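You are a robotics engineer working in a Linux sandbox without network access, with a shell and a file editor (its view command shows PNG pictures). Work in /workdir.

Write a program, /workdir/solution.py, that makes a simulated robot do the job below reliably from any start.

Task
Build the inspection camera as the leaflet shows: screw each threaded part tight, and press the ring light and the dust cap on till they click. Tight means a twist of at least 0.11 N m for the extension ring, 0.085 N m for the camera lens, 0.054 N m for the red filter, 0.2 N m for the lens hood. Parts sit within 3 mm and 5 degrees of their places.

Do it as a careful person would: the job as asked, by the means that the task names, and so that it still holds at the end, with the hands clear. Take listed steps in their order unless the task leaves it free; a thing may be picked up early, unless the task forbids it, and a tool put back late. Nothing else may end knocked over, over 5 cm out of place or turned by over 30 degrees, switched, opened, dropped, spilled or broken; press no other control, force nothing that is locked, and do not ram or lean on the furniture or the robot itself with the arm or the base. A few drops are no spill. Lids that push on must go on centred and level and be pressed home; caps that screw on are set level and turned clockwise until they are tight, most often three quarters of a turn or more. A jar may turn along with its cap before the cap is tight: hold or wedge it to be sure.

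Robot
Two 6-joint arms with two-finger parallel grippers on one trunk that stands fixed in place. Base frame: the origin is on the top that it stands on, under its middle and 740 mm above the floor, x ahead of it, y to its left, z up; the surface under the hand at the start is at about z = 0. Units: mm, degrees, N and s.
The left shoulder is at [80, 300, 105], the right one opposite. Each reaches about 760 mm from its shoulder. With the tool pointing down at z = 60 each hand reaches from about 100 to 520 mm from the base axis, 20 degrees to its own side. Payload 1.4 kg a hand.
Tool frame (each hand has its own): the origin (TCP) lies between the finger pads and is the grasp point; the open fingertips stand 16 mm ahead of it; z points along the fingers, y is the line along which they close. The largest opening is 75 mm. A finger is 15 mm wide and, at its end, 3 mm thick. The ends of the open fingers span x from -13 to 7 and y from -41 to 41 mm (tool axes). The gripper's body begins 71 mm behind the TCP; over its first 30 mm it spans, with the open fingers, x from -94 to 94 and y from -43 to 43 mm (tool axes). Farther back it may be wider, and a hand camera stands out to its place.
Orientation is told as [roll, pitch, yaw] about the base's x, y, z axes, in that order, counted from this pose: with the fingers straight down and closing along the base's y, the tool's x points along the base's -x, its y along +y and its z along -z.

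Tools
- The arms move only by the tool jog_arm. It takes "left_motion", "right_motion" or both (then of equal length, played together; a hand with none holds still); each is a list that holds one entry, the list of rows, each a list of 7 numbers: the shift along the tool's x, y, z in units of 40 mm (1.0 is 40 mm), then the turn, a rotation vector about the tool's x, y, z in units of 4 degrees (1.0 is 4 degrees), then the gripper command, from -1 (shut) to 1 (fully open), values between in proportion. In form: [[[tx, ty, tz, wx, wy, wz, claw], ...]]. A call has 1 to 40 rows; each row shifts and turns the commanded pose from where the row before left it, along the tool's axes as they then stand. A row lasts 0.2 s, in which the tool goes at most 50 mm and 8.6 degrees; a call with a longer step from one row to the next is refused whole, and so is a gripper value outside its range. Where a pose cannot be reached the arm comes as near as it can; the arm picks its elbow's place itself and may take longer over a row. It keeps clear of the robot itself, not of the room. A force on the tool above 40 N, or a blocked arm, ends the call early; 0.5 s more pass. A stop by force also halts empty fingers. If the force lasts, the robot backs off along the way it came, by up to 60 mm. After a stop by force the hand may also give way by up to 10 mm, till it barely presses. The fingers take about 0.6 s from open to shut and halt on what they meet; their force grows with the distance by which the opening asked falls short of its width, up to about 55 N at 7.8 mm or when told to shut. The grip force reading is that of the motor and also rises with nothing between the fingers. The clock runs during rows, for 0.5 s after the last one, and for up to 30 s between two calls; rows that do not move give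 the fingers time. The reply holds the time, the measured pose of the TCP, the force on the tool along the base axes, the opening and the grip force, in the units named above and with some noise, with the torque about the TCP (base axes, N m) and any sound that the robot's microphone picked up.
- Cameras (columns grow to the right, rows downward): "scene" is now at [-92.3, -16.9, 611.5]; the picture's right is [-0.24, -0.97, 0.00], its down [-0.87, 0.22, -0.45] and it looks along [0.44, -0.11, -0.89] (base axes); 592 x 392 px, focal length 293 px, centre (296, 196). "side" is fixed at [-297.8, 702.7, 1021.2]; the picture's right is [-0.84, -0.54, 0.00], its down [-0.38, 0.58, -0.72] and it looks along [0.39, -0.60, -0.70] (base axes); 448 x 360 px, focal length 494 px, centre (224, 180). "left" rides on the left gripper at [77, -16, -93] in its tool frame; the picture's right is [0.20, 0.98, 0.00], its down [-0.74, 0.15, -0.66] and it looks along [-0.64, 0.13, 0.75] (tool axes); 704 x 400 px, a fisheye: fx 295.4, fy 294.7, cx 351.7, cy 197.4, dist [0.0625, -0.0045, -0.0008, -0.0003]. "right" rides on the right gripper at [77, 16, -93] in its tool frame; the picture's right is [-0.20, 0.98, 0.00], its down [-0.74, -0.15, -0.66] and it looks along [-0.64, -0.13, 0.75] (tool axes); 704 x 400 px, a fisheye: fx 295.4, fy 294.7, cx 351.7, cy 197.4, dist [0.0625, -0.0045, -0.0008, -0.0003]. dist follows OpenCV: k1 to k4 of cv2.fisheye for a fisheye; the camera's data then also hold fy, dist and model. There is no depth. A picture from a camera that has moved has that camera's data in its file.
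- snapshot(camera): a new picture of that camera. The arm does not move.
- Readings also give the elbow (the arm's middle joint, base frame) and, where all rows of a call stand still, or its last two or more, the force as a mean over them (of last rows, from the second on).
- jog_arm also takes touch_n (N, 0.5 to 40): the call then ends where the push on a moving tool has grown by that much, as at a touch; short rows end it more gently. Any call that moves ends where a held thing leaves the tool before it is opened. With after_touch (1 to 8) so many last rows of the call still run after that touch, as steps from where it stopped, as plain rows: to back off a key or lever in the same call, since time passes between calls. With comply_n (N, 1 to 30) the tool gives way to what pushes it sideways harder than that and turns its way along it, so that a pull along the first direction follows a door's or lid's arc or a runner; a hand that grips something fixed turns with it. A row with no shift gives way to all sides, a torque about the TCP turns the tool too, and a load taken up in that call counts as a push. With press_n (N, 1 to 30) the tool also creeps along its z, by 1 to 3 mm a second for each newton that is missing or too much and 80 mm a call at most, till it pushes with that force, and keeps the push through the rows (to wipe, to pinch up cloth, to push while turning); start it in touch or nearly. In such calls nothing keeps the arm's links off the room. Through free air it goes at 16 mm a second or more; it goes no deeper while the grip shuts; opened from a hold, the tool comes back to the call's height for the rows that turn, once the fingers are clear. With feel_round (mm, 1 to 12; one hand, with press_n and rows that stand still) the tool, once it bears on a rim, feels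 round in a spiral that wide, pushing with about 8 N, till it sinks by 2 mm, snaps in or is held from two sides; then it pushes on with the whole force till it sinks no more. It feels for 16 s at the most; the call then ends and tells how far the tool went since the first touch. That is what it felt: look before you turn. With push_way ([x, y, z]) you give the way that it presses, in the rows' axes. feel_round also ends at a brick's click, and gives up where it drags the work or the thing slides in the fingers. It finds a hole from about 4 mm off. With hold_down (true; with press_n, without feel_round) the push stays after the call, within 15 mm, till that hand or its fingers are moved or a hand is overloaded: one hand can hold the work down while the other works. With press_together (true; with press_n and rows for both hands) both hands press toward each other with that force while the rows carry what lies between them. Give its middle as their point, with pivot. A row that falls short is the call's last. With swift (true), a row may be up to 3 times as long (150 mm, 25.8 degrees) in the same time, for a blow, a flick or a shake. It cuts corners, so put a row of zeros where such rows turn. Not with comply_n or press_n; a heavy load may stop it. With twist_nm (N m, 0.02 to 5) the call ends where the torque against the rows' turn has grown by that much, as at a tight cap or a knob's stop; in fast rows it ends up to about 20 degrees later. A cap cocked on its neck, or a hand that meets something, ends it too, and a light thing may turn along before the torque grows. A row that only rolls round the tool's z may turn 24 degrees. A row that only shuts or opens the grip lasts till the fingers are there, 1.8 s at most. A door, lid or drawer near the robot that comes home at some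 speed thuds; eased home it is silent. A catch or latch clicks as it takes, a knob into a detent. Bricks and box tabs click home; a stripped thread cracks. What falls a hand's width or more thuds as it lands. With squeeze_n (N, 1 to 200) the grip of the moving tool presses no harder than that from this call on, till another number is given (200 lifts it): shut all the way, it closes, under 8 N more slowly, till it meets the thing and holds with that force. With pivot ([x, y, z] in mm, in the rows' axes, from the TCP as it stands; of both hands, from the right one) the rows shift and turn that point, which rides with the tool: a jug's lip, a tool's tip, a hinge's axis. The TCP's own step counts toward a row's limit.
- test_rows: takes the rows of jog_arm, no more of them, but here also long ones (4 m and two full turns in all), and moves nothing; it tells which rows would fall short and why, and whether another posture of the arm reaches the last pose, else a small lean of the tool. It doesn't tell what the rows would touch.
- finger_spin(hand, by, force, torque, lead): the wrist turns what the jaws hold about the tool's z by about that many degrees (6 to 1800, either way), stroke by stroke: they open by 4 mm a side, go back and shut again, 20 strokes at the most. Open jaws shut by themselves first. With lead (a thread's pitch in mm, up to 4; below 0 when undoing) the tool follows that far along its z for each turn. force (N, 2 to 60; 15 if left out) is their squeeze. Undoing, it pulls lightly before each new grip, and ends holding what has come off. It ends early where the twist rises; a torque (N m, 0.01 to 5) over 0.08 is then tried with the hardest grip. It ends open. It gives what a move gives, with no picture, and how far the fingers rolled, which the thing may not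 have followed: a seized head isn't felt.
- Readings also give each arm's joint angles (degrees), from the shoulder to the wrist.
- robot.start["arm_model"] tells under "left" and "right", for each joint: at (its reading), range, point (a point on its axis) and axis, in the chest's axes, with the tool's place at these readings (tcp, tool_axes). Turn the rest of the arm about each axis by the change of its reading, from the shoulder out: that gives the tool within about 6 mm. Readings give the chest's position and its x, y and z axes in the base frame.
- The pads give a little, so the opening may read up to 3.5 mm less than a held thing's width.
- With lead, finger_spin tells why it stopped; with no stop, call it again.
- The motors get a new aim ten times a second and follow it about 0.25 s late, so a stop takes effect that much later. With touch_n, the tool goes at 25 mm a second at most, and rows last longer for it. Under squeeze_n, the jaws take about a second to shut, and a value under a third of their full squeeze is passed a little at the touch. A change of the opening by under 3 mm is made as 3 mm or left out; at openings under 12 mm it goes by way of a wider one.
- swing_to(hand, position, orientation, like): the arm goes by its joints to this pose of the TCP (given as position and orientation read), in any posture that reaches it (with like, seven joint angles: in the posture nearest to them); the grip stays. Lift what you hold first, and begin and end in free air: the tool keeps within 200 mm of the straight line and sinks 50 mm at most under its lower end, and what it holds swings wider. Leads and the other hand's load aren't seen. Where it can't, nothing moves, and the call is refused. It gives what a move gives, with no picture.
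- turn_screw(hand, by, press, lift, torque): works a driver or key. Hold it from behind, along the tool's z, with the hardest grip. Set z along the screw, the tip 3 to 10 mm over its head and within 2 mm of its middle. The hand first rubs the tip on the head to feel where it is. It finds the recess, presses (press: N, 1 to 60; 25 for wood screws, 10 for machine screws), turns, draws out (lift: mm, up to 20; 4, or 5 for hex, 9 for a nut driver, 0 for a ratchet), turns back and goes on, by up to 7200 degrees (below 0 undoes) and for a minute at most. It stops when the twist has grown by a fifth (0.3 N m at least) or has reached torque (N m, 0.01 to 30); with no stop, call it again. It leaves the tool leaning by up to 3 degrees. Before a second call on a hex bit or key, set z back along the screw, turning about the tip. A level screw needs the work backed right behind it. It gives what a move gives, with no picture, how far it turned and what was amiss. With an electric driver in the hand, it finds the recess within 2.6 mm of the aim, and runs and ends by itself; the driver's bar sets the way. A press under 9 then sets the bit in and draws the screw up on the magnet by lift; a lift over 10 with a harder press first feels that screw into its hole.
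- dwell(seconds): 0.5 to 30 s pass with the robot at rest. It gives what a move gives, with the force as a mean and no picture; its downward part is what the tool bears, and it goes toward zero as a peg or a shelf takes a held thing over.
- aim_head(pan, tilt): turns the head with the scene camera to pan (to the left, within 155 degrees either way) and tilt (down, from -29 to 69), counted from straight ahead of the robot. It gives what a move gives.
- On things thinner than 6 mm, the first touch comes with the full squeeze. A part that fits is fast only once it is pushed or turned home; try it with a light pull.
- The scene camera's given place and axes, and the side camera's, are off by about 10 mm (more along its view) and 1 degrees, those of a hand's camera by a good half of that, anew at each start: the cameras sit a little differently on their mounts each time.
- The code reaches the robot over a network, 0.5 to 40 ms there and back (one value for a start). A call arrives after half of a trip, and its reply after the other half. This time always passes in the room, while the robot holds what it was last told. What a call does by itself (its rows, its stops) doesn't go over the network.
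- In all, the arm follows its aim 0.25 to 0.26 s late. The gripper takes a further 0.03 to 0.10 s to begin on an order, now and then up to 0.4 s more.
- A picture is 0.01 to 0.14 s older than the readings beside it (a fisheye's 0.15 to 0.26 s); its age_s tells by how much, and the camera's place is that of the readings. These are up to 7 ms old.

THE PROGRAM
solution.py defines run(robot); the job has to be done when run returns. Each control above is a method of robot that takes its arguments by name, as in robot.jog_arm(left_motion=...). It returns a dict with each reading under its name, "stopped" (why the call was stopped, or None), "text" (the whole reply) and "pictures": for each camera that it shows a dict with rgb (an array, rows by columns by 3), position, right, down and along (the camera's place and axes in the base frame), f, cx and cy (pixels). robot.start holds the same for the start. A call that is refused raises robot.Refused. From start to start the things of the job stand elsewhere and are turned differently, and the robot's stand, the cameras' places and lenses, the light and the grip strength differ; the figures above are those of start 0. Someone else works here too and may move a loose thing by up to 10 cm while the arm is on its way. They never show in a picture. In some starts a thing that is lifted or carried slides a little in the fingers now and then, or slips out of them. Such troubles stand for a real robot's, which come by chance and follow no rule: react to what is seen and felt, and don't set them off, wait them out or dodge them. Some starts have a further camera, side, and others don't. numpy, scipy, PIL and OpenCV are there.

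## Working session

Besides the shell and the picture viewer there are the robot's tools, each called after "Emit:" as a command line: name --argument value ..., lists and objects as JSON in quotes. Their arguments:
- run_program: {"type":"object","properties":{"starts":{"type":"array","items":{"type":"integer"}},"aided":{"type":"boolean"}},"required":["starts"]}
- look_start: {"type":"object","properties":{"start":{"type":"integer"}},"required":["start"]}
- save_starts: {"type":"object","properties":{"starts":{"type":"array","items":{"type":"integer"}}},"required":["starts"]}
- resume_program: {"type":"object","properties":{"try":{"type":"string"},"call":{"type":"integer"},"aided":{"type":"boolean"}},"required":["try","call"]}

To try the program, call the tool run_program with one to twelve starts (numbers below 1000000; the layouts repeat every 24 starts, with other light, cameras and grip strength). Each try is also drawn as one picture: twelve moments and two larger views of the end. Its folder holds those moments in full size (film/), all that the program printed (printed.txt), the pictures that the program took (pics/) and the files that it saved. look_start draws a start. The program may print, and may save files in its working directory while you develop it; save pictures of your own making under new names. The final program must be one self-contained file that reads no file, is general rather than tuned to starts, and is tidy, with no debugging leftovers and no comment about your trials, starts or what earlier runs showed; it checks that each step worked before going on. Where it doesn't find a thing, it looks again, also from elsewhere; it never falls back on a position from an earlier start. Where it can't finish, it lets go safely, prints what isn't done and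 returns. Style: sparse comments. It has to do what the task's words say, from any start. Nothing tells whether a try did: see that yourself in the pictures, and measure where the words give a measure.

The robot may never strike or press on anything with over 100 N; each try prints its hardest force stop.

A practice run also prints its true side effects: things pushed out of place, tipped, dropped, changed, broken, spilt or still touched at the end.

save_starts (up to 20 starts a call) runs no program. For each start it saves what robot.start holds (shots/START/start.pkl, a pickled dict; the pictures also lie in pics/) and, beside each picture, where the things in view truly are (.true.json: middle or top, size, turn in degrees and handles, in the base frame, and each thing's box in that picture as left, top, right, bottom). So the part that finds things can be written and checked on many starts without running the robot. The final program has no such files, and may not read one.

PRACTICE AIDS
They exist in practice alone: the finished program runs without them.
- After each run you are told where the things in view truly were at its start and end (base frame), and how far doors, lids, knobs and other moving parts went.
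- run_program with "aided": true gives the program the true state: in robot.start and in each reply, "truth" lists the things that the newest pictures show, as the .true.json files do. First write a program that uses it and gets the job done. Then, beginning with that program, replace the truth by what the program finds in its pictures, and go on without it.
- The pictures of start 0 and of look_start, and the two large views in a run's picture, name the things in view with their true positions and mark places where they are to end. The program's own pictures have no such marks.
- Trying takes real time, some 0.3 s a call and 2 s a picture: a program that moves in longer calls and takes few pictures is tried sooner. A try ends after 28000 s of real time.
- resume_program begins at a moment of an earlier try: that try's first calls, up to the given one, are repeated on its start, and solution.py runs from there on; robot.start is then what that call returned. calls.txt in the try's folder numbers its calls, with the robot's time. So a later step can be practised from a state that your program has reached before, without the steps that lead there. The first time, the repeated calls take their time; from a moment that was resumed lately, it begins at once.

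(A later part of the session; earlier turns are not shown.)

View /workdir/v/sc0.png

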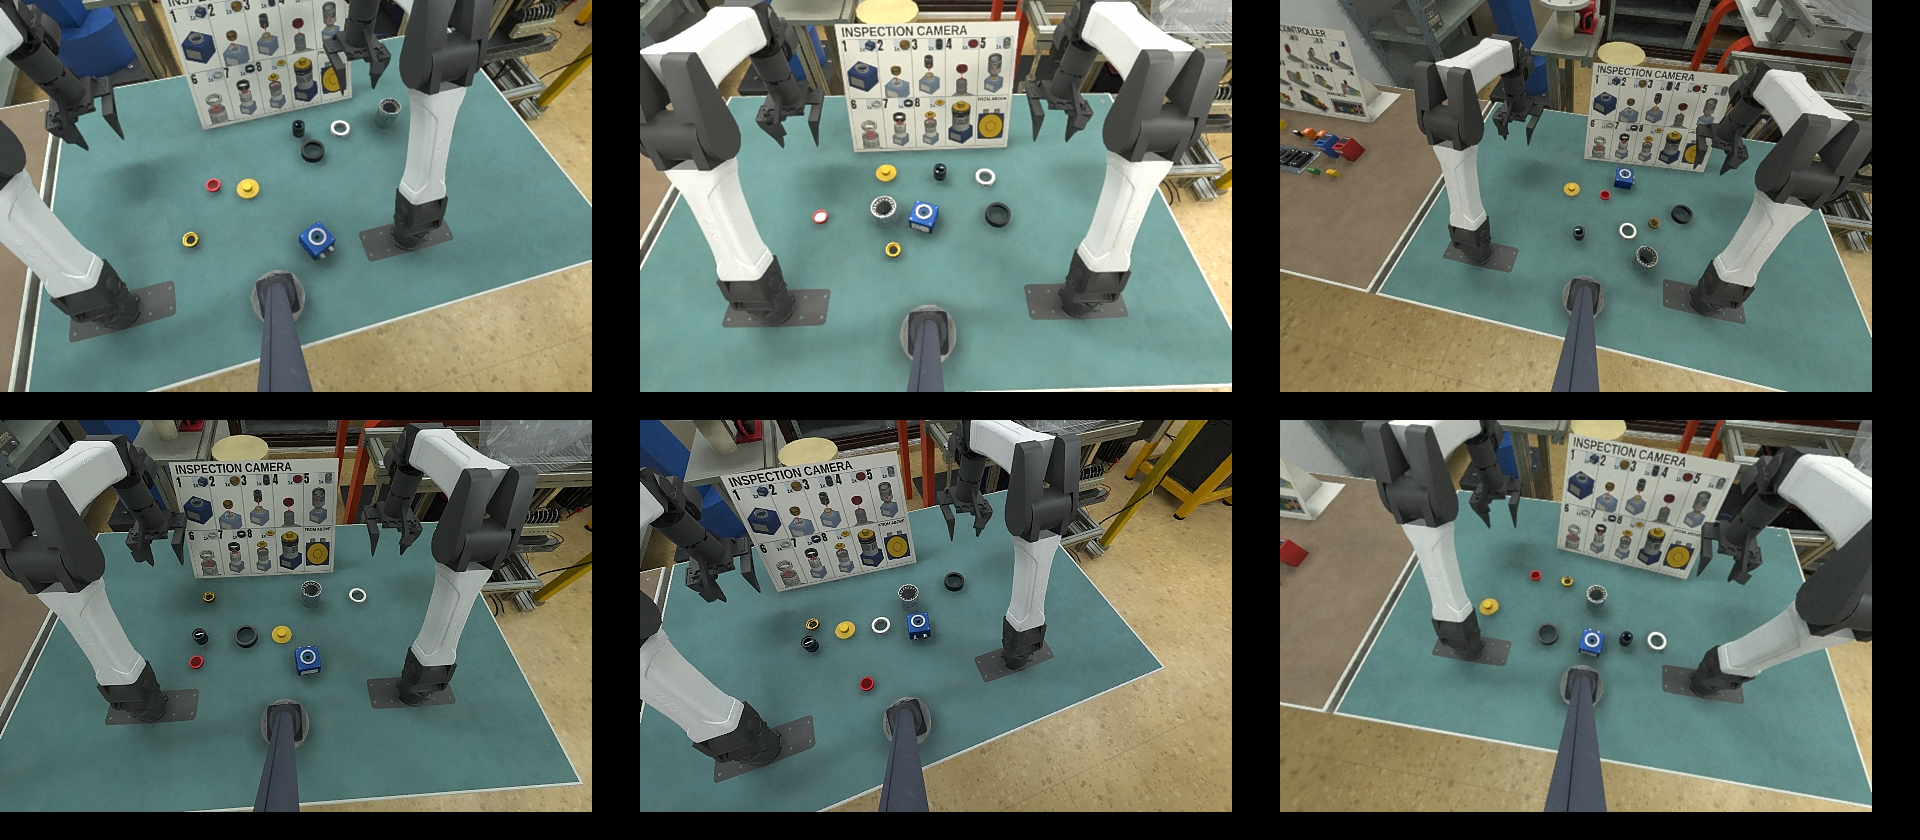

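Emit:
save_starts --starts '[12,13,14,15,16,17,18,19,20,21,22,23]'

```text
shots/12: start.pkl, pics/000_scene.true.json, pics/000_right.true.json, pics/000_left.true.json, pics/000_side.true.json
shots/13: start.pkl, pics/000_scene.true.json, pics/000_right.true.json, pics/000_left.true.json, pics/000_side.true.json
shots/14: start.pkl, pics/000_scene.true.json, pics/000_right.true.json, pics/000_left.true.json, pics/000_side.true.json
shots/15: start.pkl, pics/000_scene.true.json, pics/000_right.true.json, pics/000_left.true.json, pics/000_side.true.json
shots/16: start.pkl, pics/000_scene.true.json, pics/000_right.true.json, pics/000_left.true.json, pics/000_side.true.json
shots/17: start.pkl, pics/000_scene.true.json, pics/000_right.true.json, pics/000_left.true.json, pics/000_side.true.json
shots/18: start.pkl, pics/000_scene.true.json, pics/000_right.true.json, pics/000_left.true.json, pics/000_side.true.json
shots/19: start.pkl, pics/000_scene.true.json, pics/000_right.true.json, pics/000_left.true.json, pics/000_side.true.json
shots/20: start.pkl, pics/000_scene.true.json, pics/000_right.true.json, pics/000_left.true.json, pics/000_side.true.json
shots/21: start.pkl, pics/000_scene.true.json, pics/000_right.true.json, pics/000_left.true.json, pics/000_side.true.json
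shots/22: start.pkl, pics/000_scene.true.json, pics/000_right.true.json, pics/000_left.true.json, pics/000_side.true.json
shots/23: start.pkl, pics/000_scene.true.json, pics/000_right.true.json, pics/000_left.true.json, pics/000_side.true.json
```

```bash
cd /workdir && cat > lay.py <<'E'
import json,glob,pickle,numpy as np
def truth(s):
    T={}
    for f in glob.glob(f'shots/{s}/pics/*.true.json'):
        for t in json.load(open(f))['things']: T[t['name']]=t
    return T
if __name__=='__main__':
    names=['camera body','extension ring','camera lens','red filter','ring light','diffuser ring','lens hood','dust cap','leaflet']
    print(names)
    for s in range(24):
        T=truth(s)
        d=pickle.load(open(f'shots/{s}/start.pkl','rb'))
        print('%2d'%s,' '.join('(%4d,%4d)'%tuple(T[n]['centre'][:2]) if n in T else '     --    ' for n in names),T['camera body']['yaw'],T['leaflet']['yaw'],set(T)-set(names),'side' in d['pictures'],np.round(d['left_position'][:2]),np.round(d['right_position'][:2]))
    for n in names: print(n,set(tuple(truth(s)[n]['size']+[truth(s)[n]['tilt']]) for s in range(24) if n in truth(s)))
E
python3 lay.py
```

```text
['camera body', 'extension ring', 'camera lens', 'red filter', 'ring light', 'diffuser ring', 'lens hood', 'dust cap', 'leaflet']
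 0 (  89,-106) ( 168, 156) ( 395,-145) ( 291,  92) ( 376,-381) ( 378,-255) ( 325,-163) ( 263,  14) ( 571,-112) 114.0 -89.0 set() True [399. 292.] [ 400. -292.]
 1 ( 252,   6) ( 173,  75) ( 377, -34) ( 260, 250) ( 256,  96) ( 368,-150) ( 256,-167) ( 388, 105) ( 564, -11) -109.0 -88.0 set() True [400. 292.] [ 401. -293.]
 2 ( 389, -68) ( 249,-170) ( 167,  43) ( 319, -12) ( 126,-141) ( 209, -95) ( 298,-253) ( 321,  98) ( 571,-121) -180.0 -86.0 set() True [400. 292.] [ 400. -293.]
 3 ( 147, -59) ( 353, 204) ( 223, 209) ( 159, 214) ( 333, -85) ( 337,-222) ( 223,  94) ( 225,   1) ( 526,  46) -84.0 -90.0 set() True [400. 292.] [ 399. -292.]
 4 ( 215, -95) ( 325, 170) ( 262, 180) ( 118,  68) ( 306, -96) ( 262,  -1) ( 332,-243) ( 282,  93) ( 558,  42) 80.0 -94.0 set() True [399. 292.] [ 399. -296.]
 5 ( 120, -11) ( 301,  85) ( 142, -99) ( 309, 184) ( 245,  -6) ( 154,-184) ( 127, 109) ( 184, 292) ( 497, -80) -96.0 -98.0 set() True [400. 293.] [ 307. -293.]
 6 ( 211,-147) ( 127, 131) ( 393, 132) ( 261, 133) ( 389,-297) ( 306,-173) ( 299,  56) ( 389, -39) ( 565, -77) 159.0 -91.0 set() True [399. 293.] [ 400. -293.]
 7 ( 271, 188) ( 365,  97) ( 284,-181) ( 149,  87) ( 182, -21) ( 284, -26) ( 283,-337) ( 405, -11) ( 572, -69) -176.0 -92.0 set() True [398. 293.] [ 400. -293.]
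 8 ( 333, -73) ( 235, -48) ( 307,-168) ( 301, 177) ( 172,-354) ( 281,-292) ( 235,-203) ( 225,-119) ( 553,-233) 66.0 -80.0 set() True [399. 293.] [ 400. -293.]
 9 ( 293,-320) ( 230,-215) ( 357,-142) ( 256,-122) (  87, -90) ( 401, -29) ( 233, -47) ( 214,  65) ( 573,-101) -16.0 -88.0 set() True [400. 292.] [ 400. -292.]
10 ( 197, -54) ( 104, -28) ( 408,  -2) ( 240,  44) ( 430,-123) ( 138,-243) ( 160,  87) ( 240, 183) ( 552, 168) 41.0 -89.0 set() True [400. 292.] [ 400. -292.]
11 ( 227,-155) ( 344, 173) ( 154, 129) ( 232,  13) ( 358,-352) ( 151,-432) ( 268,-247) ( 350,-266) ( 580, -44) 9.0 -88.0 set() True [399. 292.] [ 399. -292.]
12 ( 255, 134) ( 229,  39) ( 315, 263) (   8, 149) (  92,-111) ( 300,-299) ( 351,-117) ( 194, -86) ( 564, -96) -47.0 -96.0 set() True [399. 293.] [ 400. -293.]
13 ( 312, -97) ( 303,  69) ( 169, -43) ( 343, 165) ( 306,-185) ( 240,-293) ( 113,-161) ( 219, 104) ( 533, -14) 94.0 -94.0 set() True [400. 292.] [ 400. -292.]
14 ( 206,-177) ( 281, -24) ( 256, -89) ( 126, 143) ( 115,-150) ( 246,-297) ( 353, -95) ( 219,  53) ( 546, -91) 173.0 -81.0 set() True [399. 292.] [ 400. -292.]
15 ( 278,   6) ( 383, 103) ( 312,  89) ( 238, 112) ( 411, -43) ( 268, -90) ( 115,  62) ( 190, 217) ( 576,  58) 174.0 -88.0 set() True [400. 291.] [ 400. -292.]
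16 ( 251,  66) ( 154, 198) ( 299,-105) ( 349,  -9) ( 158,-182) ( 291,-253) (  60, -84) ( 269, 262) ( 531,-122) -126.0 -92.0 set() True [394. 292.] [ 400. -292.]
17 ( 283, -20) ( 128, -67) ( 172,-134) ( 362,-116) ( 293,-204) ( 208,-261) ( 326,-310) ( 159,   0) ( 563, -65) 150.0 -92.0 set() True [401. 293.] [ 400. -292.]
18 ( 128,-118) ( 219, -82) ( 274, 303) ( 245,  73) (  51, 131) ( 177,  70) ( 322,  64) ( 394, 343) ( 516,  36) 160.0 -87.0 set() True [399. 292.] [ 400. -294.]
19 ( 281, 163) ( 116,-184) ( 186, 187) ( 372, -22) ( 153,  10) ( 321, -91) ( 286,   2) ( 377, 116) ( 587, -84) 79.0 -90.0 set() True [400. 292.] [ 401. -293.]
20 ( 295, -55) ( 376,-100) ( 147, 164) ( 408,  63) ( 294, 123) ( 181,-323) ( 170, -59) ( 185, 281) ( 564,-124) 94.0 -89.0 set() True [401. 292.] [ 401. -293.]
21 ( 232, -71) ( 348,   9) ( 309, 227) ( 400, 296) ( 362, -85) ( 287,  79) (  82,  93) ( 189,  89) ( 555, 153) 64.0 -96.0 set() True [398. 292.] [ 400. -293.]
22 ( 280, 201) ( 294,  29) ( 408,-116) ( 237, -14) ( 313,-127) ( 351,-313) ( 234,-245) ( 379,  83) ( 568,-133) -19.0 -86.0 set() True [398. 292.] [ 398. -292.]
23 ( 393,-154) ( 256, 189) (  90,  12) ( 280,  -8) ( 292,-234) ( 253,  99) ( 208,-135) ( 328, 199) ( 591,  44) -112.0 -90.0 set() True [398. 293.] [ 400. -293.]
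camera body {(56.0, 65.0, 48.0, 0)}
extension ring {(31.0, 31.0, 16.0, 0)}
camera lens {(32.0, 32.0, 38.0, 0)}
red filter {(32.0, 32.0, 12.0, 0)}
ring light {(54.0, 54.0, 58.0, 0)}
diffuser ring {(49.0, 49.0, 12.0, 0)}
lens hood {(58.0, 58.0, 21.0, 0)}
dust cap {(52.0, 52.0, 20.0, 0)}
leaflet {(420.0, 193.0, 265.0, 0)}
```

```bash
cd /workdir && cat > base0.py <<'E'
import numpy as np, cv2, pickle
from scipy.spatial.transform import Rotation as Rot
R0=np.diag([-1.,1,-1])
def rpy(o): return Rot.from_euler('xyz',o,degrees=True).as_matrix()@R0
class Arm:
    def __init__(s,robot,name,st):
        s.r=robot;s.n=name;s.last=st
        s.p=np.array(st[name+'_position'],float);s.R=rpy(st[name+'_orientation']);s.g=1.
    def rows(s,p,R,step=45,ang=8,g=None):
        p=np.array(p,float)
        rv=Rot.from_matrix(s.R.T@R).as_rotvec(degrees=True)
        n=int(max(1,np.ceil(np.linalg.norm(p-s.p)/step),np.ceil(np.linalg.norm(rv)/ang)))
        if g is not None: s.g=g
        d=(p-s.p)/n; out=[]; Rc=s.R
        for i in range(n):
            out.append([*(Rc.T@d/40),*(rv/n/4),s.g]); Rc=Rc@Rot.from_rotvec(rv/n,degrees=True).as_matrix()
        s.p=p;s.R=R
        return [[float(x) for x in r] for r in out]
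    def jog(s,rows,**k):
        s.last=s.r.jog_arm(**{s.n+'_motion':[rows]},**k); return s.last
    def go(s,p,R=None,step=45,g=None,hold=0,**k):
        rows=s.rows(p,s.R if R is None else R,step,g=g)+[[0,0,0,0,0,0,s.g]]*hold
        return s.jog(rows,**k)
    def show(s,tag=''):
        l=s.last;n=s.n
        print(tag,n,'t',l['time'],'cmd',np.round(s.p,1),'pos',l[n+'_position'],l[n+'_orientation'],'F',l[n+'_ft_force'],l[n+'_ft_torque'],'op',l[n+'_opening'],l[n+'_gripper_force'],'q',l[n+'_joint angles'],l['stopped'],list(l.get('pictures',{})))
E
cat base0.py > solution.py; cat >> solution.py <<'E'
def run(robot):
    L=Arm(robot,'left',robot.start);R=Arm(robot,'right',robot.start)
    print(robot.start.get('truth'))
    print(dir(robot))
    r=L.go([330,250,200]);L.show();print(r['text']);print(r.keys())
    for y in (130,50,-30,-110):
        for z in (160,260):
            L.go([440 if z<200 else 480,y,z],rpy([0,-25,0]),hold=2);L.show()
            r=robot.snapshot(camera='left')
    print(r['text'],r.keys())
    L.go([330,250,200],rpy([0,0,0]));L.show()
    r=robot.aim_head(pan=0,tilt=40);print(r['text'],list(r['pictures']))
E
```

```text
(no output)
```

Emit:
run_program --starts '[1]' --aided true

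```text
start 1: the program ran to its end; ended at 15 s after 19 calls; force stops 0; side effects: none; picture: runs/003_start1/film.png
truly, at the start (base frame, mm): camera body middle [252.0, 6.0, 24.0], turned -109.0 degrees; diffuser ring middle [368.0, -150.0, 6.0], turned 34.0 degrees; extension ring middle [173.0, 75.0, 8.0], turned -133.0 degrees; camera lens middle [377.0, -34.0, 19.0], turned 10.0 degrees; red filter middle [260.0, 250.0, 6.0], turned -70.0 degrees; ring light middle [256.0, 96.0, 29.0], turned -53.0 degrees; lens hood middle [256.0, -167.0, 11.0], turned -143.0 degrees; dust cap middle [388.0, 105.0, 10.0], turned -41.0 degrees; leaflet middle [564.0, -11.0, 133.0], turned -88.0 degrees
truly, at the end (base frame, mm): camera body middle [252.0, 6.0, 24.0], turned -109.0 degrees; diffuser ring middle [368.0, -150.0, 6.0], turned 34.0 degrees; extension ring middle [173.0, 75.0, 8.0], turned -133.0 degrees; camera lens middle [377.0, -34.0, 19.0], turned 10.0 degrees; red filter middle [260.0, 250.0, 6.0], turned -70.0 degrees; ring light middle [256.0, 96.0, 29.0], turned -53.0 degrees; lens hood middle [256.0, -167.0, 11.0], turned -143.0 degrees; dust cap middle [387.0, 112.0, 10.0], turned -41.0 degrees; leaflet middle [564.0, -11.0, 133.0], turned -88.0 degrees
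 position', 'chest axes', 'head pan, tilt', 'truth', 'pictures'])
 left t 3.0 cmd [440. 130. 160.] pos [457.8, 143.9, 138.8] [-1.1, -25.1, -0.9] F [0.0, 1.1, 1.6] [0.0, 0.02, -0.01] op 75.0 0.1 q [22.5, 21.4, 0.0, 76.7, 58.0, 98.0, 19.7] None []
 left t 4.2 cmd [480. 130. 260.] pos [501.8, 136.5, 221.6] [-2.5, -28.8, 0.9] F [-5.1, 2.2, -3.3] [-0.1, -0.21, 0.06] op 75.0 0.0 q [21.4, 40.1, 0.0, 28.1, 84.0, 98.2, 19.6] None []
 left t 5.7 cmd [440.  50. 160.] pos [451.4, 65.6, 100.4] [0.8, -22.7, -1.7] F [1.7, -2.1, 0.5] [-0.01, 0.05, -0.01] op 75.0 0.1 q [32.7, 32.2, 0.0, 68.8, 59.7, 102.2, 29.1] None []
 left t 6.9 cmd [480.  50. 260.] pos [494.5, 53.3, 194.1] [-3.9, -29.5, 1.8] F [-2.0, 1.9, -2.0] [-0.09, -0.09, 0.01] op 75.0 0.1 q [31.2, 47.6, 0.0, 21.7, 83.4, 102.2, 29.0] None []
 left t 8.4 cmd [440. -30. 160.] pos [438.2, -18.2, 66.3] [1.5, -22.6, -2.0] F [2.6, -2.7, 0.5] [-0.02, 0.0, -0.02] op 75.0 0.1 q [42.2, 44.7, 0.0, 55.6, 62.9, 105.5, 38.2] None []
 left t 9.4 cmd [480. -30. 260.] pos [468.6, -29.5, 150.9] [-4.6, -28.9, 1.9] F [-2.1, 0.6, -0.9] [-0.08, -0.05, 0.03] op 75.0 0.0 q [40.9, 55.0, 0.0, 18.3, 81.6, 105.6, 38.1] None []
 left t 10.9 cmd [ 440. -110.  160.] pos [417.7, -97.9, 41.9] [-0.6, -24.7, -1.1] F [-0.4, -1.2, 0.5] [0.03, 0.06, -0.05] op 75.0 0.1 q [50.3, 57.2, 0.0, 38.7, 66.8, 108.1, 46.3] None []
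 left t 11.7 cmd [ 480. -110.  260.] pos [435.5, -109.1, 75.8] [-4.6, -27.8, 1.3] F [-1.8, 1.0, 1.3] [-0.05, -0.01, 0.0] op 75.0 0.1 q [49.7, 64.4, 0.0, 17.8, 75.9, 108.1, 46.3] None []
taken dict_keys(['stopped', 'text', 'taken', 'truth', 'pictures'])
 left t 14.2 cmd [330. 250. 200.] pos [333.9, 200.7, 25.0] [-15.6, -11.6, 3.6] F [3.7, -13.9, 15.5] [0.2, 0.08, 0.06] op 73.4 0.1 q [10.8, 4.1, 0.0, 124.5, 36.3, 77.7, 14.5] None []
time: 15.4
left_position: [332.9, 200.9, 25.1]
left_orientation: [-15.8, -11.8, 2.3]
left_ft_force: [2.9, -13.8, 14.8]
left_ft_torque: [0.27, 0.02, 0.02]
left_opening: 73.6
left_gripper_force: 0.0
left_joint angles: [10.8, 4.0, 0.0, 124.7, 36.3, 77.3, 13.1]
left_elbow: [98.0, 293.3, 368.0]
right_position: [400.9, -292.7, 122.4]
right_orientation: [0.9, 0.2, -0.4]
right_ft_force: [-0.1, -0.7, -0.4]
right_ft_torque: [0.01, 0.0, 0.03]
right_opening: 75.0
right_gripper_force: 0.0
right_joint angles: [0.7, 25.7, 0.0, 73.6, 80.8, 89.1, 1.0]
right_elbow: [194.0, -298.0, 342.9]
chest position: [0.1, 0.0, 105.1]
chest axes: [[1.0, 0.0, 0.0002], [0.0, 1.0, 0.0001], [-0.0002, -0.0001, 1.0]]
head pan, tilt: [0.0, 40.0] []
```

```bash
cd /workdir && ls runs/003_start1 runs/003_start1/pics; cat runs/003_start1/calls.txt | cut -c1-300; cut -c1-600 runs/003_start1/printed.txt | head -40
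```

```text
runs/003_start1:
calls.txt
film
film.png
pics
printed.txt
solution.py

runs/003_start1/pics:
000_left.json
000_left.png
000_right.json
000_right.png
000_scene.json
000_scene.png
000_side.json
000_side.png
003_left.json
003_left.png
005_left.json
005_left.png
008_left.json
008_left.png
010_left.json
010_left.png
012_left.json
012_left.png
014_left.json
014_left.png
017_left.json
017_left.png
019_left.json
019_left.png
1 1.2 s jog_arm
2 3.0 s jog_arm
3 3.0 s snapshot
4 4.2 s jog_arm
5 4.2 s snapshot
6 5.7 s jog_arm
7 5.7 s snapshot
8 6.9 s jog_arm
9 6.9 s snapshot
10 8.4 s jog_arm
11 8.4 s snapshot
12 9.4 s jog_arm
13 9.4 s snapshot
14 10.9 s jog_arm
15 10.9 s snapshot
16 11.7 s jog_arm
17 11.7 s snapshot
18 14.2 s jog_arm
19 15.4 s aim_head
[{'name': 'camera body', 'centre': [252.0, 6.0, 24.0], 'size': [56.0, 65.0, 48.0], 'yaw': -109.0, 'tilt': 0, 'foot_top_z': [0.0, 48.0]}, {'name': 'diffuser ring', 'centre': [368.0, -150.0, 6.0], 'size': [49.0, 49.0, 12.0], 'yaw': 34.0, 'tilt': 0, 'foot_top_z': [0.0, 12.0]}, {'name': 'extension ring', 'centre': [173.0, 75.0, 8.0], 'size': [31.0, 31.0, 16.0], 'yaw': -133.0, 'tilt': 0, 'foot_top_z': [0.0, 16.0]}, {'name': 'camera lens', 'centre': [377.0, -34.0, 19.0], 'size': [32.0, 32.0, 38.0], 'yaw': 10.0, 'tilt': 0, 'foot_top_z': [0.0, 38.0]}, {'name': 'red filter', 'centre': [260.0, 250.0, 6.
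['Refused', '__class__', '__delattr__', '__dict__', '__dir__', '__doc__', '__eq__', '__firstlineno__', '__format__', '__ge__', '__getattr__', '__getattribute__', '__getstate__', '__gt__', '__hash__', '__init__', '__init_subclass__', '__le__', '__lt__', '__module__', '__ne__', '__new__', '__reduce__', '__reduce_ex__', '__repr__', '__setattr__', '__sizeof__', '__static_attributes__', '__str__', '__subclasshook__', '__weakref__', '_answer', '_n', 'start']
 left t 1.2 cmd [330. 250. 200.] pos [359.6, 266.0, 168.9] [-1.4, -1.0, -0.2] F [1.9, 0.5, 0.6] [0.0, -0.03, -0.03] op 75.0 0.0 q [5.0, 16.2, 0.0, 75.9, 86.8, 88.6, 4.8] None []
time: 1.2
left_position: [359.6, 266.0, 168.9]
left_orientation: [-1.4, -1.0, -0.2]
left_ft_force: [1.9, 0.5, 0.6]
left_ft_torque: [0.0, -0.03, -0.03]
left_opening: 75.0
left_gripper_force: 0.0
left_joint angles: [5.0, 16.2, 0.0, 75.9, 86.8, 88.6, 4.8]
left_elbow: [152.9, 292.3, 358.9]
left hand out of reach, approached as far as the arm can: row 3 (row 3: joint 4 at its end (1 is at the shoulder); short by 40.0 mm and 0.0 degrees)
right_position: [400.9, -292.7, 122.4]
right_orientation: [0.9, 0.2, -0.4]
right_ft_force: [0.0, 0.6, 0.6]
right_ft_torque: [0.02, -0.02, -0.02]
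right_opening: 75.0
right_gripper_force: 0.0
right_joint angles: [0.7, 25.7, 0.0, 73.6, 80.8, 89.1, 1.0]
right_elbow: [194.0, -298.0, 342.9]
left joints allow a turn about the tool's z of: [130.0, -110.0]
chest position: [0.1, 0.0, 105.1]
chest axes: [[1.0, 0.0, 0.0], [0.0, 1.0, 0.0], [0.0, 0.0, 1.0]]
head pan, tilt: [-1.1, 57.4]
dict_keys(['stopped', 'text', 'time', 'left_position', 'left_orientation', 'left_ft_force', 'left_ft_torque', 'left_opening', 'left_gripper_force', 'left_joint angles', 'left_elbow', 'left hand out of reach, approached as far as the arm can', 'right_position', 'right_orientation', 'right_ft_force', 'right_ft_torque', 'right_opening', 'right_gripper_force', 'right_joint angles', 'right_elbow', "left joints allow a turn about the tool's z of", 'chest position', 'chest axes', 'head pan, tilt', 'truth', 'pictures'])
 left t 3.0 cmd [440. 130. 160.] pos [457.8, 143.9, 138.8] [-1.1, -25.1, -0.9] F [0.0, 1.1, 1.6] [0.0, 0.02, -0.01] op 75.0 0.1 q [22.5, 21.4, 0.0, 76.7, 58.0, 98.0, 19.7] None []
 left t 4.2 cmd [480. 130. 260.] pos [501.8, 136.5, 221.6] [-2.5, -28.8, 0.9] F [-5.1, 2.2, -3.3] [-0.1, -0.21, 0.06] op 75.0 0.0 q [21.4, 40.1, 0.0, 28.1, 84.0, 98.2, 19.6] None []
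 left t 5.7 cmd [440.  50. 160.] pos [451.4, 65.6, 100.4] [0.8, -22.7, -1.7] F [1.7, -2.1, 0.5] [-0.01, 0.05, -0.01] op 75.0 0.1 q [32.7, 32.2, 0.0, 68.8, 59.7, 102.2, 29.1] None []
 left t 6.9 cmd [480.  50. 260.] pos [494.5, 53.3, 194.1] [-3.9, -29.5, 1.8] F [-2.0, 1.9, -2.0] [-0.09, -0.09, 0.01] op 75.0 0.1 q [31.2, 47.6, 0.0, 21.7, 83.4, 102.2, 29.0] None []
 left t 8.4 cmd [440. -30. 160.] pos [438.2, -18.2, 66.3] [1.5, -22.6, -2.0] F [2.6, -2.7, 0.5] [-0.02, 0.0, -0.02] op 75.0 0.1 q [42.2, 44.7, 0.0, 55.6, 62.9, 105.5, 38.2] None []
 left t 9.4 cmd [480. -30. 260.] pos [468.6, -29.5, 150.9] [-4.6, -28.9, 1.9] F [-2.1, 0.6, -0.9] [-0.08, -0.05, 0.03] op 75.0 0.0 q [40.9, 55.0, 0.0, 18.3, 81.6, 105.6, 38.1] None []
 left t 10.9 cmd [ 440. -110.  160.] pos [417.7, -97.9, 41.9] [-0.6, -24.7, -1.1] F [-0.4, -1.2, 0.5] [0.03, 0.06, -0.05] op 75.0 0.1 q [50.3, 57.2, 0.0, 38.7, 66.8, 108.1, 46.3] None []
 left t 11.7 cmd [ 480. -110.  260.] pos [435.5, -109.1, 75.8] [-4.6, -27.8, 1.3] F [-1.8, 1.0, 1.3] [-0.05, -0.01, 0.0] op 75.0 0.1 q [49.7, 64.4, 0.0, 17.8, 75.9, 108.1, 46.3] None []
taken dict_keys(['stopped', 'text', 'taken', 'truth', 'pictures'])
 left t 14.2 cmd [330. 250. 200.] pos [333.9, 200.7, 25.0] [-15.6, -11.6, 3.6] F [3.7, -13.9, 15.5] [0.2, 0.08, 0.06] op 73.4 0.1 q [10.8, 4.1, 0.0, 124.5, 36.3, 77.7, 14.5] None []
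time: 15.4
left_position: [332.9, 200.9, 25.1]
left_orientation: [-15.8, -11.8, 2.3]
left_ft_force: [2.9, -13.8, 14.8]
```

View /workdir/runs/003_start1/film.png

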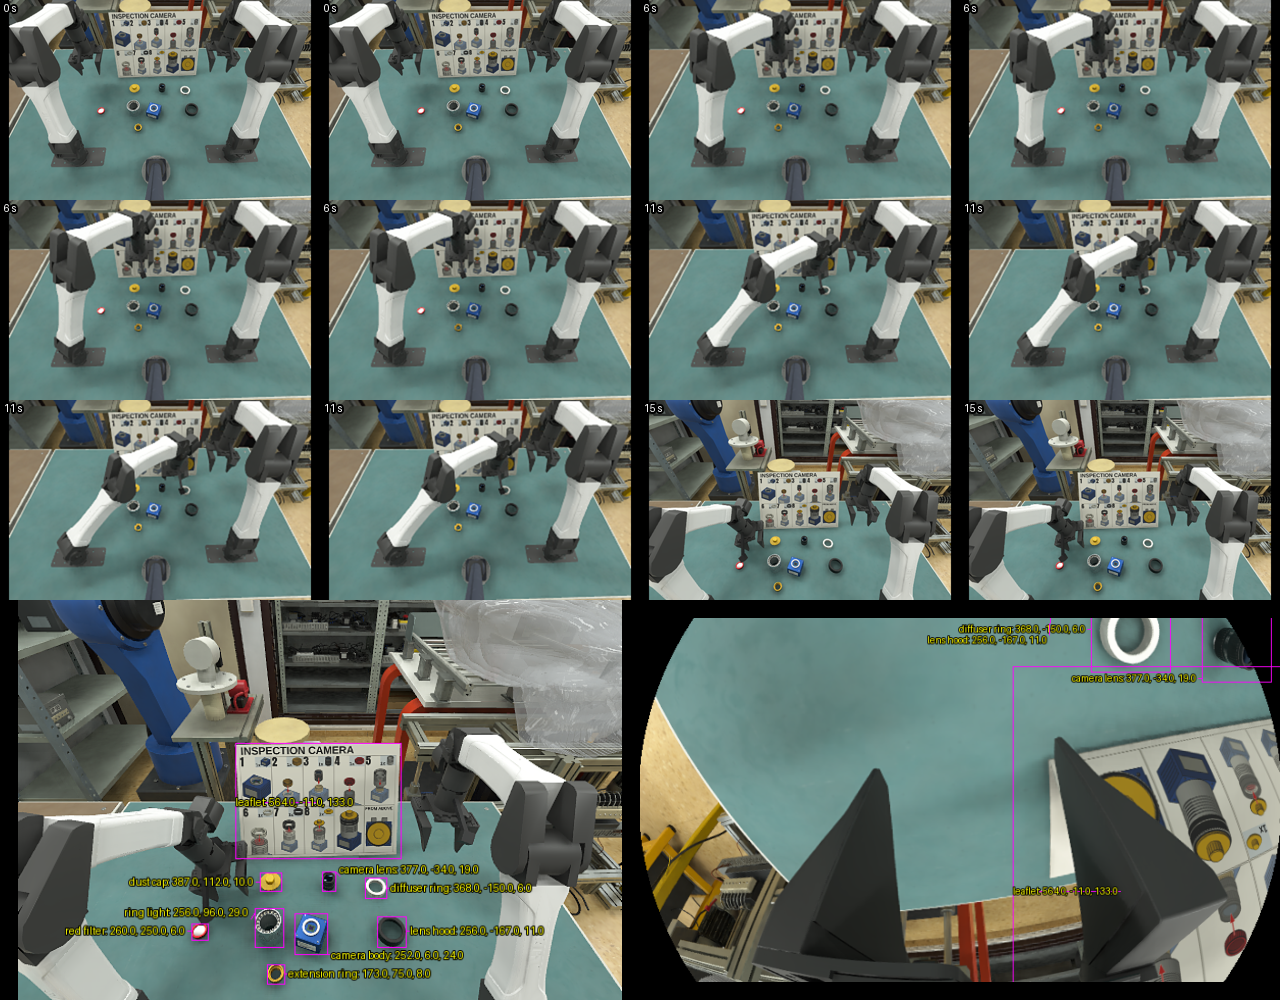

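```bash
cd /workdir && python3 -c "
import cv2,numpy as np
ims=[cv2.imread(f'runs/003_start1/pics/{k:03d}_left.png')[::-1,::-1] for k in (3,5,8,10,12,14)]
m=np.vstack([np.hstack(ims[i*2:i*2+2]) for i in range(3)])
cv2.imwrite('v/a.png',cv2.resize(m,None,fx=1.35,fy=1.35,interpolation=cv2.INTER_CUBIC))"
```

```text
(no output)
```

View /workdir/v/a.png

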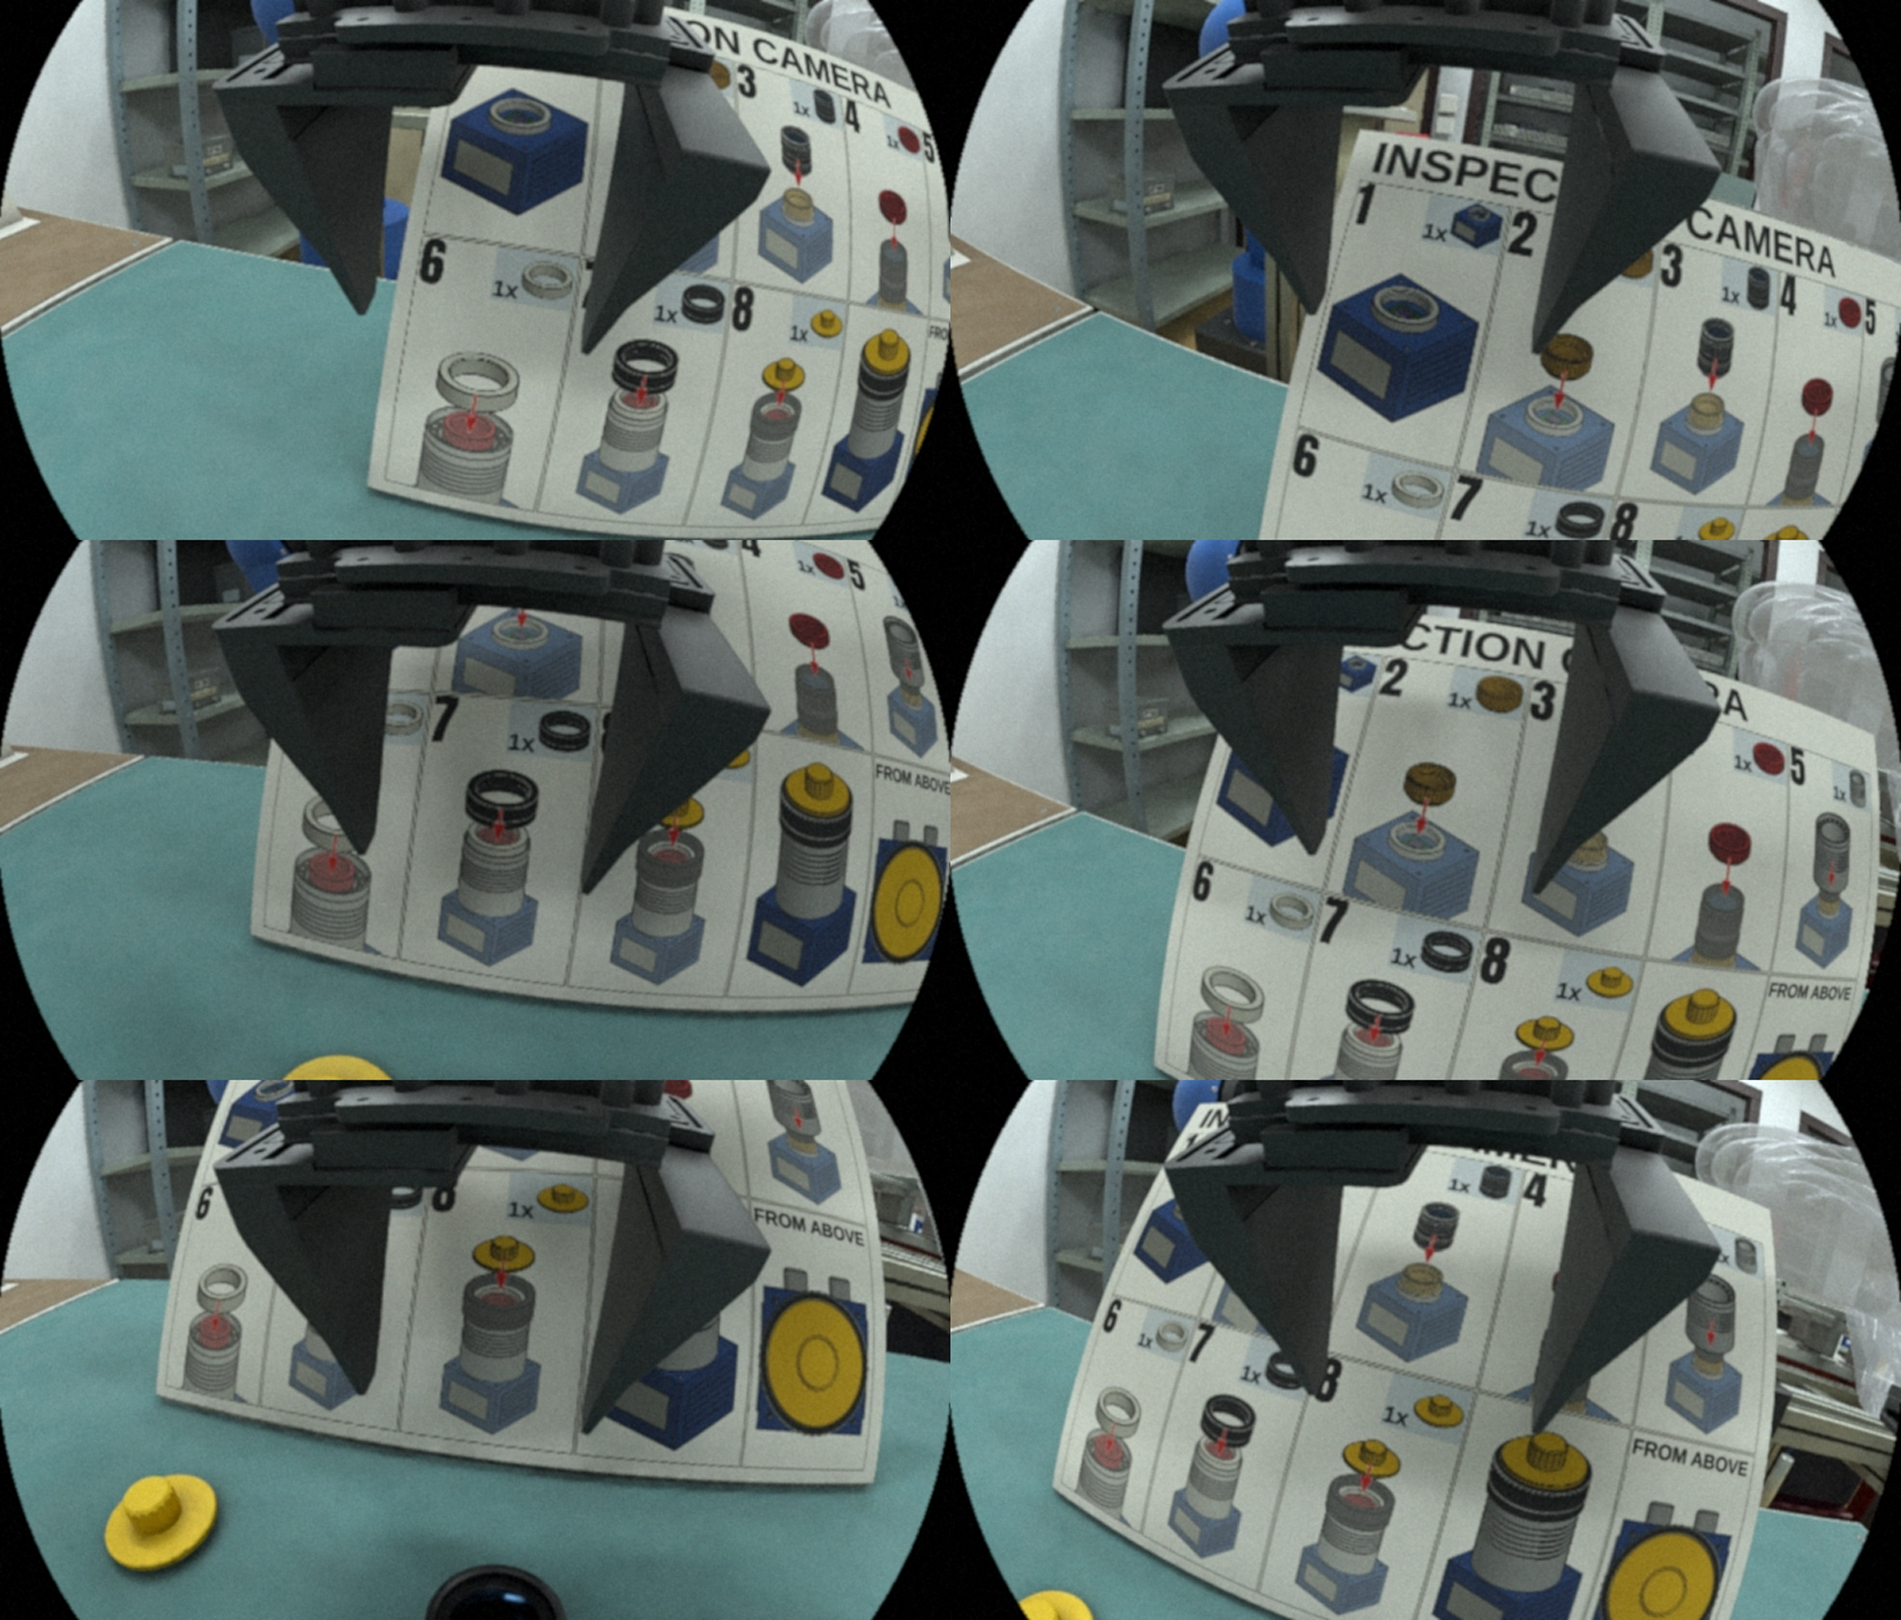

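```bash
cd /workdir && cat > kin0.py <<'E'
import numpy as np,pickle
from scipy.spatial.transform import Rotation as Rot
np.set_printoptions(precision=2,suppress=True,linewidth=200)
def fkm(m,q):
    R=np.eye(3);t=np.zeros(3);P=[];A=[]
    for j in range(7):
        a=np.array(m['axis'][j]);p=np.array(m['point'][j])
        P.append(R@p+t);A.append(R@a)
        if j==2: continue
        Rj=Rot.from_rotvec(a/np.linalg.norm(a)*np.radians(q[j]-m['at'][j])).as_matrix()
        t=t+R@(p-Rj@p);R=R@Rj
    return R@np.array(m['tcp'])+t+[0,0,105],R@np.array(m['tool_axes']).T,np.array(P),np.array(A)
if __name__=='__main__':
  for s in (0,1,5,10):
    d=pickle.load(open(f'shots/{s}/start.pkl','rb'))
    for h in('left','right'):
        p,R,P,A=fkm(d['arm_model'][h],[0,0,0,90,90,90,0])
        print(s,h,p,R.ravel());print(P.ravel());print(A.ravel())
  d=pickle.load(open(f'shots/1/start.pkl','rb'))
  for q in ([49.7, 64.4, 0.0, 17.8, 75.9, 108.1, 46.3],[10.8, 4.1, 0.0, 124.5, 36.3, 77.7, 14.5],[21.4, 40.1, 0.0, 28.1, 84.0, 98.2, 19.6]):
    p,R,_,_=fkm(d['arm_model']['left'],q);print(p,Rot.from_matrix(R@np.diag([-1,1,-1])).as_euler('xyz',degrees=True))
E
python3 kin0.py
```

```text
0 left [281.01 299.95 188.75] [-1.  0. -0.  0.  1. -0.  0.  0. -1.]
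[ 60.   300.   -40.9   80.   299.93   0.    80.   299.93   0.    80.   300.01 264.03 325.   299.92 323.97 364.46 299.97 249.95 325.05 300.   214.66]
[ 0.  0. -1.  0.  1.  0.  0.  0.  0.  0.  1.  0.  0.  1.  0.  1. -0. -0.  0.  0.  1.]
0 right [ 280.96 -300.04  188.71] [-1. -0. -0.  0.  1. -0.  0. -0. -1.]
[  60.   -300.    -40.9    80.   -299.99    0.     80.   -299.99    0.     79.98 -299.99  264.08  324.98 -300.    324.01  364.45 -299.97  250.02  325.03 -299.98  214.7 ]
[ 0.  0.  1. -0.  1.  0.  0.  0.  0. -0.  1. -0. -0.  1. -0. -1. -0.  0. -0. -0. -1.]
1 left [280.99 299.97 188.76] [-1. -0.  0.  0.  1.  0. -0.  0. -1.]
[ 60.   300.   -40.9   80.   300.    -0.    80.   300.    -0.    80.03 300.01 264.01 325.04 299.92 324.02 364.46 300.01 250.02 324.98 300.02 214.71]
[ 0.  0. -1.  0.  1.  0.  0.  0.  0.  0.  1.  0.  0.  1.  0.  1. -0.  0. -0. -0.  1.]
1 right [ 281.03 -299.97  188.74] [-1.  0.  0.  0.  1.  0. -0.  0. -1.]
[  60.   -300.    -40.9    80.   -300.02    0.     80.   -300.02    0.     79.97 -299.98  263.98  324.99 -299.94  324.04  364.47 -299.98  250.09  325.01 -299.98  214.74]
[ 0.  0.  1. -0.  1.  0.  0.  0.  0. -0.  1. -0. -0.  1. -0. -1. -0. -0.  0.  0. -1.]
5 left [281.04 299.99 188.77] [-1.  0.  0. -0.  1. -0.  0.  0. -1.]
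[ 60.   300.   -40.9   80.   300.     0.    80.   300.     0.    79.98 299.99 264.05 324.95 299.95 324.02 364.48 299.94 250.03 325.01 299.99 214.71]
[ 0.  0. -1.  0.  1.  0.  0.  0.  0.  0.  1. -0.  0.  1. -0.  1. -0.  0. -0.  0.  1.]
5 right [ 280.98 -300.03  188.69] [-1. -0. -0. -0.  1.  0.  0.  0. -1.]
[  60.   -300.    -40.9    80.   -299.94    0.     80.   -299.94    0.     79.99 -299.98  264.07  325.01 -299.97  324.    364.5  -300.03  250.06  325.04 -299.99  214.7 ]
[ 0.  0.  1.  0.  1.  0.  0.  0.  0.  0.  1.  0.  0.  1. -0. -1.  0.  0. -0.  0. -1.]
10 left [280.93 299.94 188.71] [-1.  0. -0. -0.  1. -0.  0. -0. -1.]
[ 60.   300.   -40.9   80.   299.94   0.    80.   299.94   0.    80.   299.98 264.07 325.01 299.92 324.05 364.52 300.   250.05 324.94 300.01 214.74]
[ 0.  0. -1.  0.  1.  0.  0.  0.  0.  0.  1.  0.  0.  1. -0.  1. -0. -0.  0.  0.  1.]
10 right [ 280.97 -299.97  188.75] [-1. -0. -0. -0.  1.  0. -0.  0. -1.]
[  60.   -300.    -40.9    80.   -299.93    0.     80.   -299.93    0.     79.97 -299.98  263.99  325.   -299.96  324.03  364.47 -299.94  249.98  325.04 -299.93  214.69]
[ 0.  0.  1. -0.  1.  0.  0.  0.  0. -0.  1. -0. -0.  1. -0. -1. -0.  0. -0.  0. -1.]
[ 435.1  -109.25   75.95] [ -4.57 -27.78   1.26]
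[333.88 200.7   25.26] [-15.65 -11.58   3.66]
[501.68 136.64 221.4 ] [ -2.46 -28.8    0.86]
```

```bash
cd /workdir && cat > kin.py <<'E'
import numpy as np
from scipy.spatial.transform import Rotation as Rot
DOWN = np.diag([-1.0, 1.0, -1.0])
SIDE = {'left': 1.0, 'right': -1.0}
Q_LOW = np.array([-148.0, -88, 2, -88, 2, -118])
Q_HIGH = np.array([173.0, 118, 175, 88, 178, 118])
def rot(v): return Rot.from_rotvec(v, degrees=True).as_matrix()
def rotvec(R): return Rot.from_matrix(R).as_rotvec(degrees=True)
def rx(a): c,s=np.cos(np.radians(a)),np.sin(np.radians(a)); return np.array([[1,0,0],[0,c,-s],[0,s,c]])
def ry(a): c,s=np.cos(np.radians(a)),np.sin(np.radians(a)); return np.array([[c,0,s],[0,1,0],[-s,0,c]])
def rz(a): c,s=np.cos(np.radians(a)),np.sin(np.radians(a)); return np.array([[c,-s,0],[s,c,0],[0,0,1]])
def rpy(o): return Rot.from_euler('xyz',o,degrees=True).as_matrix()@DOWN
def eul(R): return Rot.from_matrix(R@DOWN).as_euler('xyz',degrees=True)
def fk(hand,q,full=False):
    s=SIDE[hand]
    p=np.array([60,300*s,105.]);R=rz(-s*q[0]);P=[p];A=[np.array([0,0,-s])]
    for link,a in(([20,0,0],q[1]),([0,0,264],q[2]-90),([245,0,60],q[3]-90)):
        p=p+R@link;P.append(p);A.append(R[:,1]);R=R@ry(a)
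    p=p+R@[0,0,-74];P.append(p);A.append(s*R[:,0]);R=R@rx(s*(q[4]-90))
    P.append(p);A.append(s*R[:,2]);R=R@rz(s*q[5])
    p=p+R@[-44,0,-166.3]
    return (p,R@DOWN,np.array(P),np.array(A)) if full else (p,R@DOWN)
def ik(hand,p,R):
    s=SIDE[hand]
    w=np.asarray(p)+R@[-44,0,-166.3]-[60,300*s,105]
    az=np.degrees(np.arctan2(w[1],w[0]))
    M=rz(-az)@R@DOWN
    pitch=np.degrees(np.arctan2(M[0,2],M[2,2]));q5=np.degrees(np.arcsin(-M[1,2]));q6=np.degrees(np.arctan2(M[1,0],M[1,1]))
    v=np.array([np.hypot(w[0],w[1])-20,0,w[2]])+ry(pitch)@[0,0,74]
    d=np.linalg.norm(v);a,b=264.,np.hypot(245,60)
    if d>=a+b or d<30: return None
    q2=np.degrees(np.arctan2(v[0],v[2])-np.arccos((a*a+d*d-b*b)/(2*a*d)))
    q3=180-np.degrees(np.arccos((a*a+b*b-d*d)/(2*a*b))-np.arctan2(60,245))
    return np.array([-s*az,q2,q3,pitch-q2-q3+180,90+s*q5,s*q6])
def margin(hand,p,R):
    q=ik(hand,p,R)
    return -99 if q is None else min((q-Q_LOW).min(),(Q_HIGH-q).min(),q[2]-20)
E
python3 -c "
from kin import *
np.set_printoptions(precision=1,suppress=True,linewidth=200)
for h in SIDE:
  q=[49.7, 64.4, 17.8, 75.9, 108.1, 46.3];p,R=fk(h,q);print(p,eul(R),ik(h,p,R))
for r in range(100,520,20):
  zs=[z for z in range(0,300,2) if margin('left',[60+r-44,300,z],DOWN)>0]
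  print(r,(zs[0],zs[-1]) if zs else None, ik('left',[60+r-44,300,100],DOWN))
"
```

```text
[ 435.1 -109.2   75.9] [ -4.6 -27.8   1.3] [ 49.7  64.4  17.8  75.9 108.1  46.3]
[435.1 109.2  75.9] [  4.6 -27.8  -1.3] [ 49.7  64.4  17.8  75.9 108.1  46.3]
100 (0, 120) [ -0.  -40.1 136.3  83.8  90.    0. ]
120 (0, 134) [ -0.  -35.  134.4  80.6  90.    0. ]
140 (0, 146) [ -0.  -30.  132.3  77.8  90.    0. ]
160 (0, 156) [ -0.  -25.2 129.7  75.4  90.    0. ]
180 (0, 164) [ -0.  -20.4 126.9  73.5  90.    0. ]
200 (0, 170) [ -0.  -15.7 123.8  72.   90.    0. ]
220 (0, 174) [ -0.  -11.2 120.3  70.8  90.    0. ]
240 (0, 178) [ -0.   -6.7 116.6  70.1  90.    0. ]
260 (0, 180) [ -0.   -2.3 112.6  69.8  90.    0. ]
280 (0, 178) [ -0.    2.  108.2  69.7  90.    0. ]
300 (0, 178) [ -0.    6.4 103.6  70.1  90.    0. ]
320 (0, 174) [-0.  10.7 98.6 70.8 90.   0. ]
340 (0, 168) [-0.  15.  93.2 71.8 90.   0. ]
360 (0, 162) [-0.  19.5 87.3 73.2 90.   0. ]
380 (0, 154) [-0.  24.1 80.9 74.9 90.   0. ]
400 (0, 144) [-0.  29.  73.8 77.2 90.   0. ]
420 (0, 130) [-0.  34.2 65.7 80.1 90.   0. ]
440 (0, 114) [-0.  40.1 56.1 83.8 90.   0. ]
460 (0, 96) [-0.  47.3 43.5 89.2 90.   0. ]
480 (0, 72) None
500 (0, 40) None
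```

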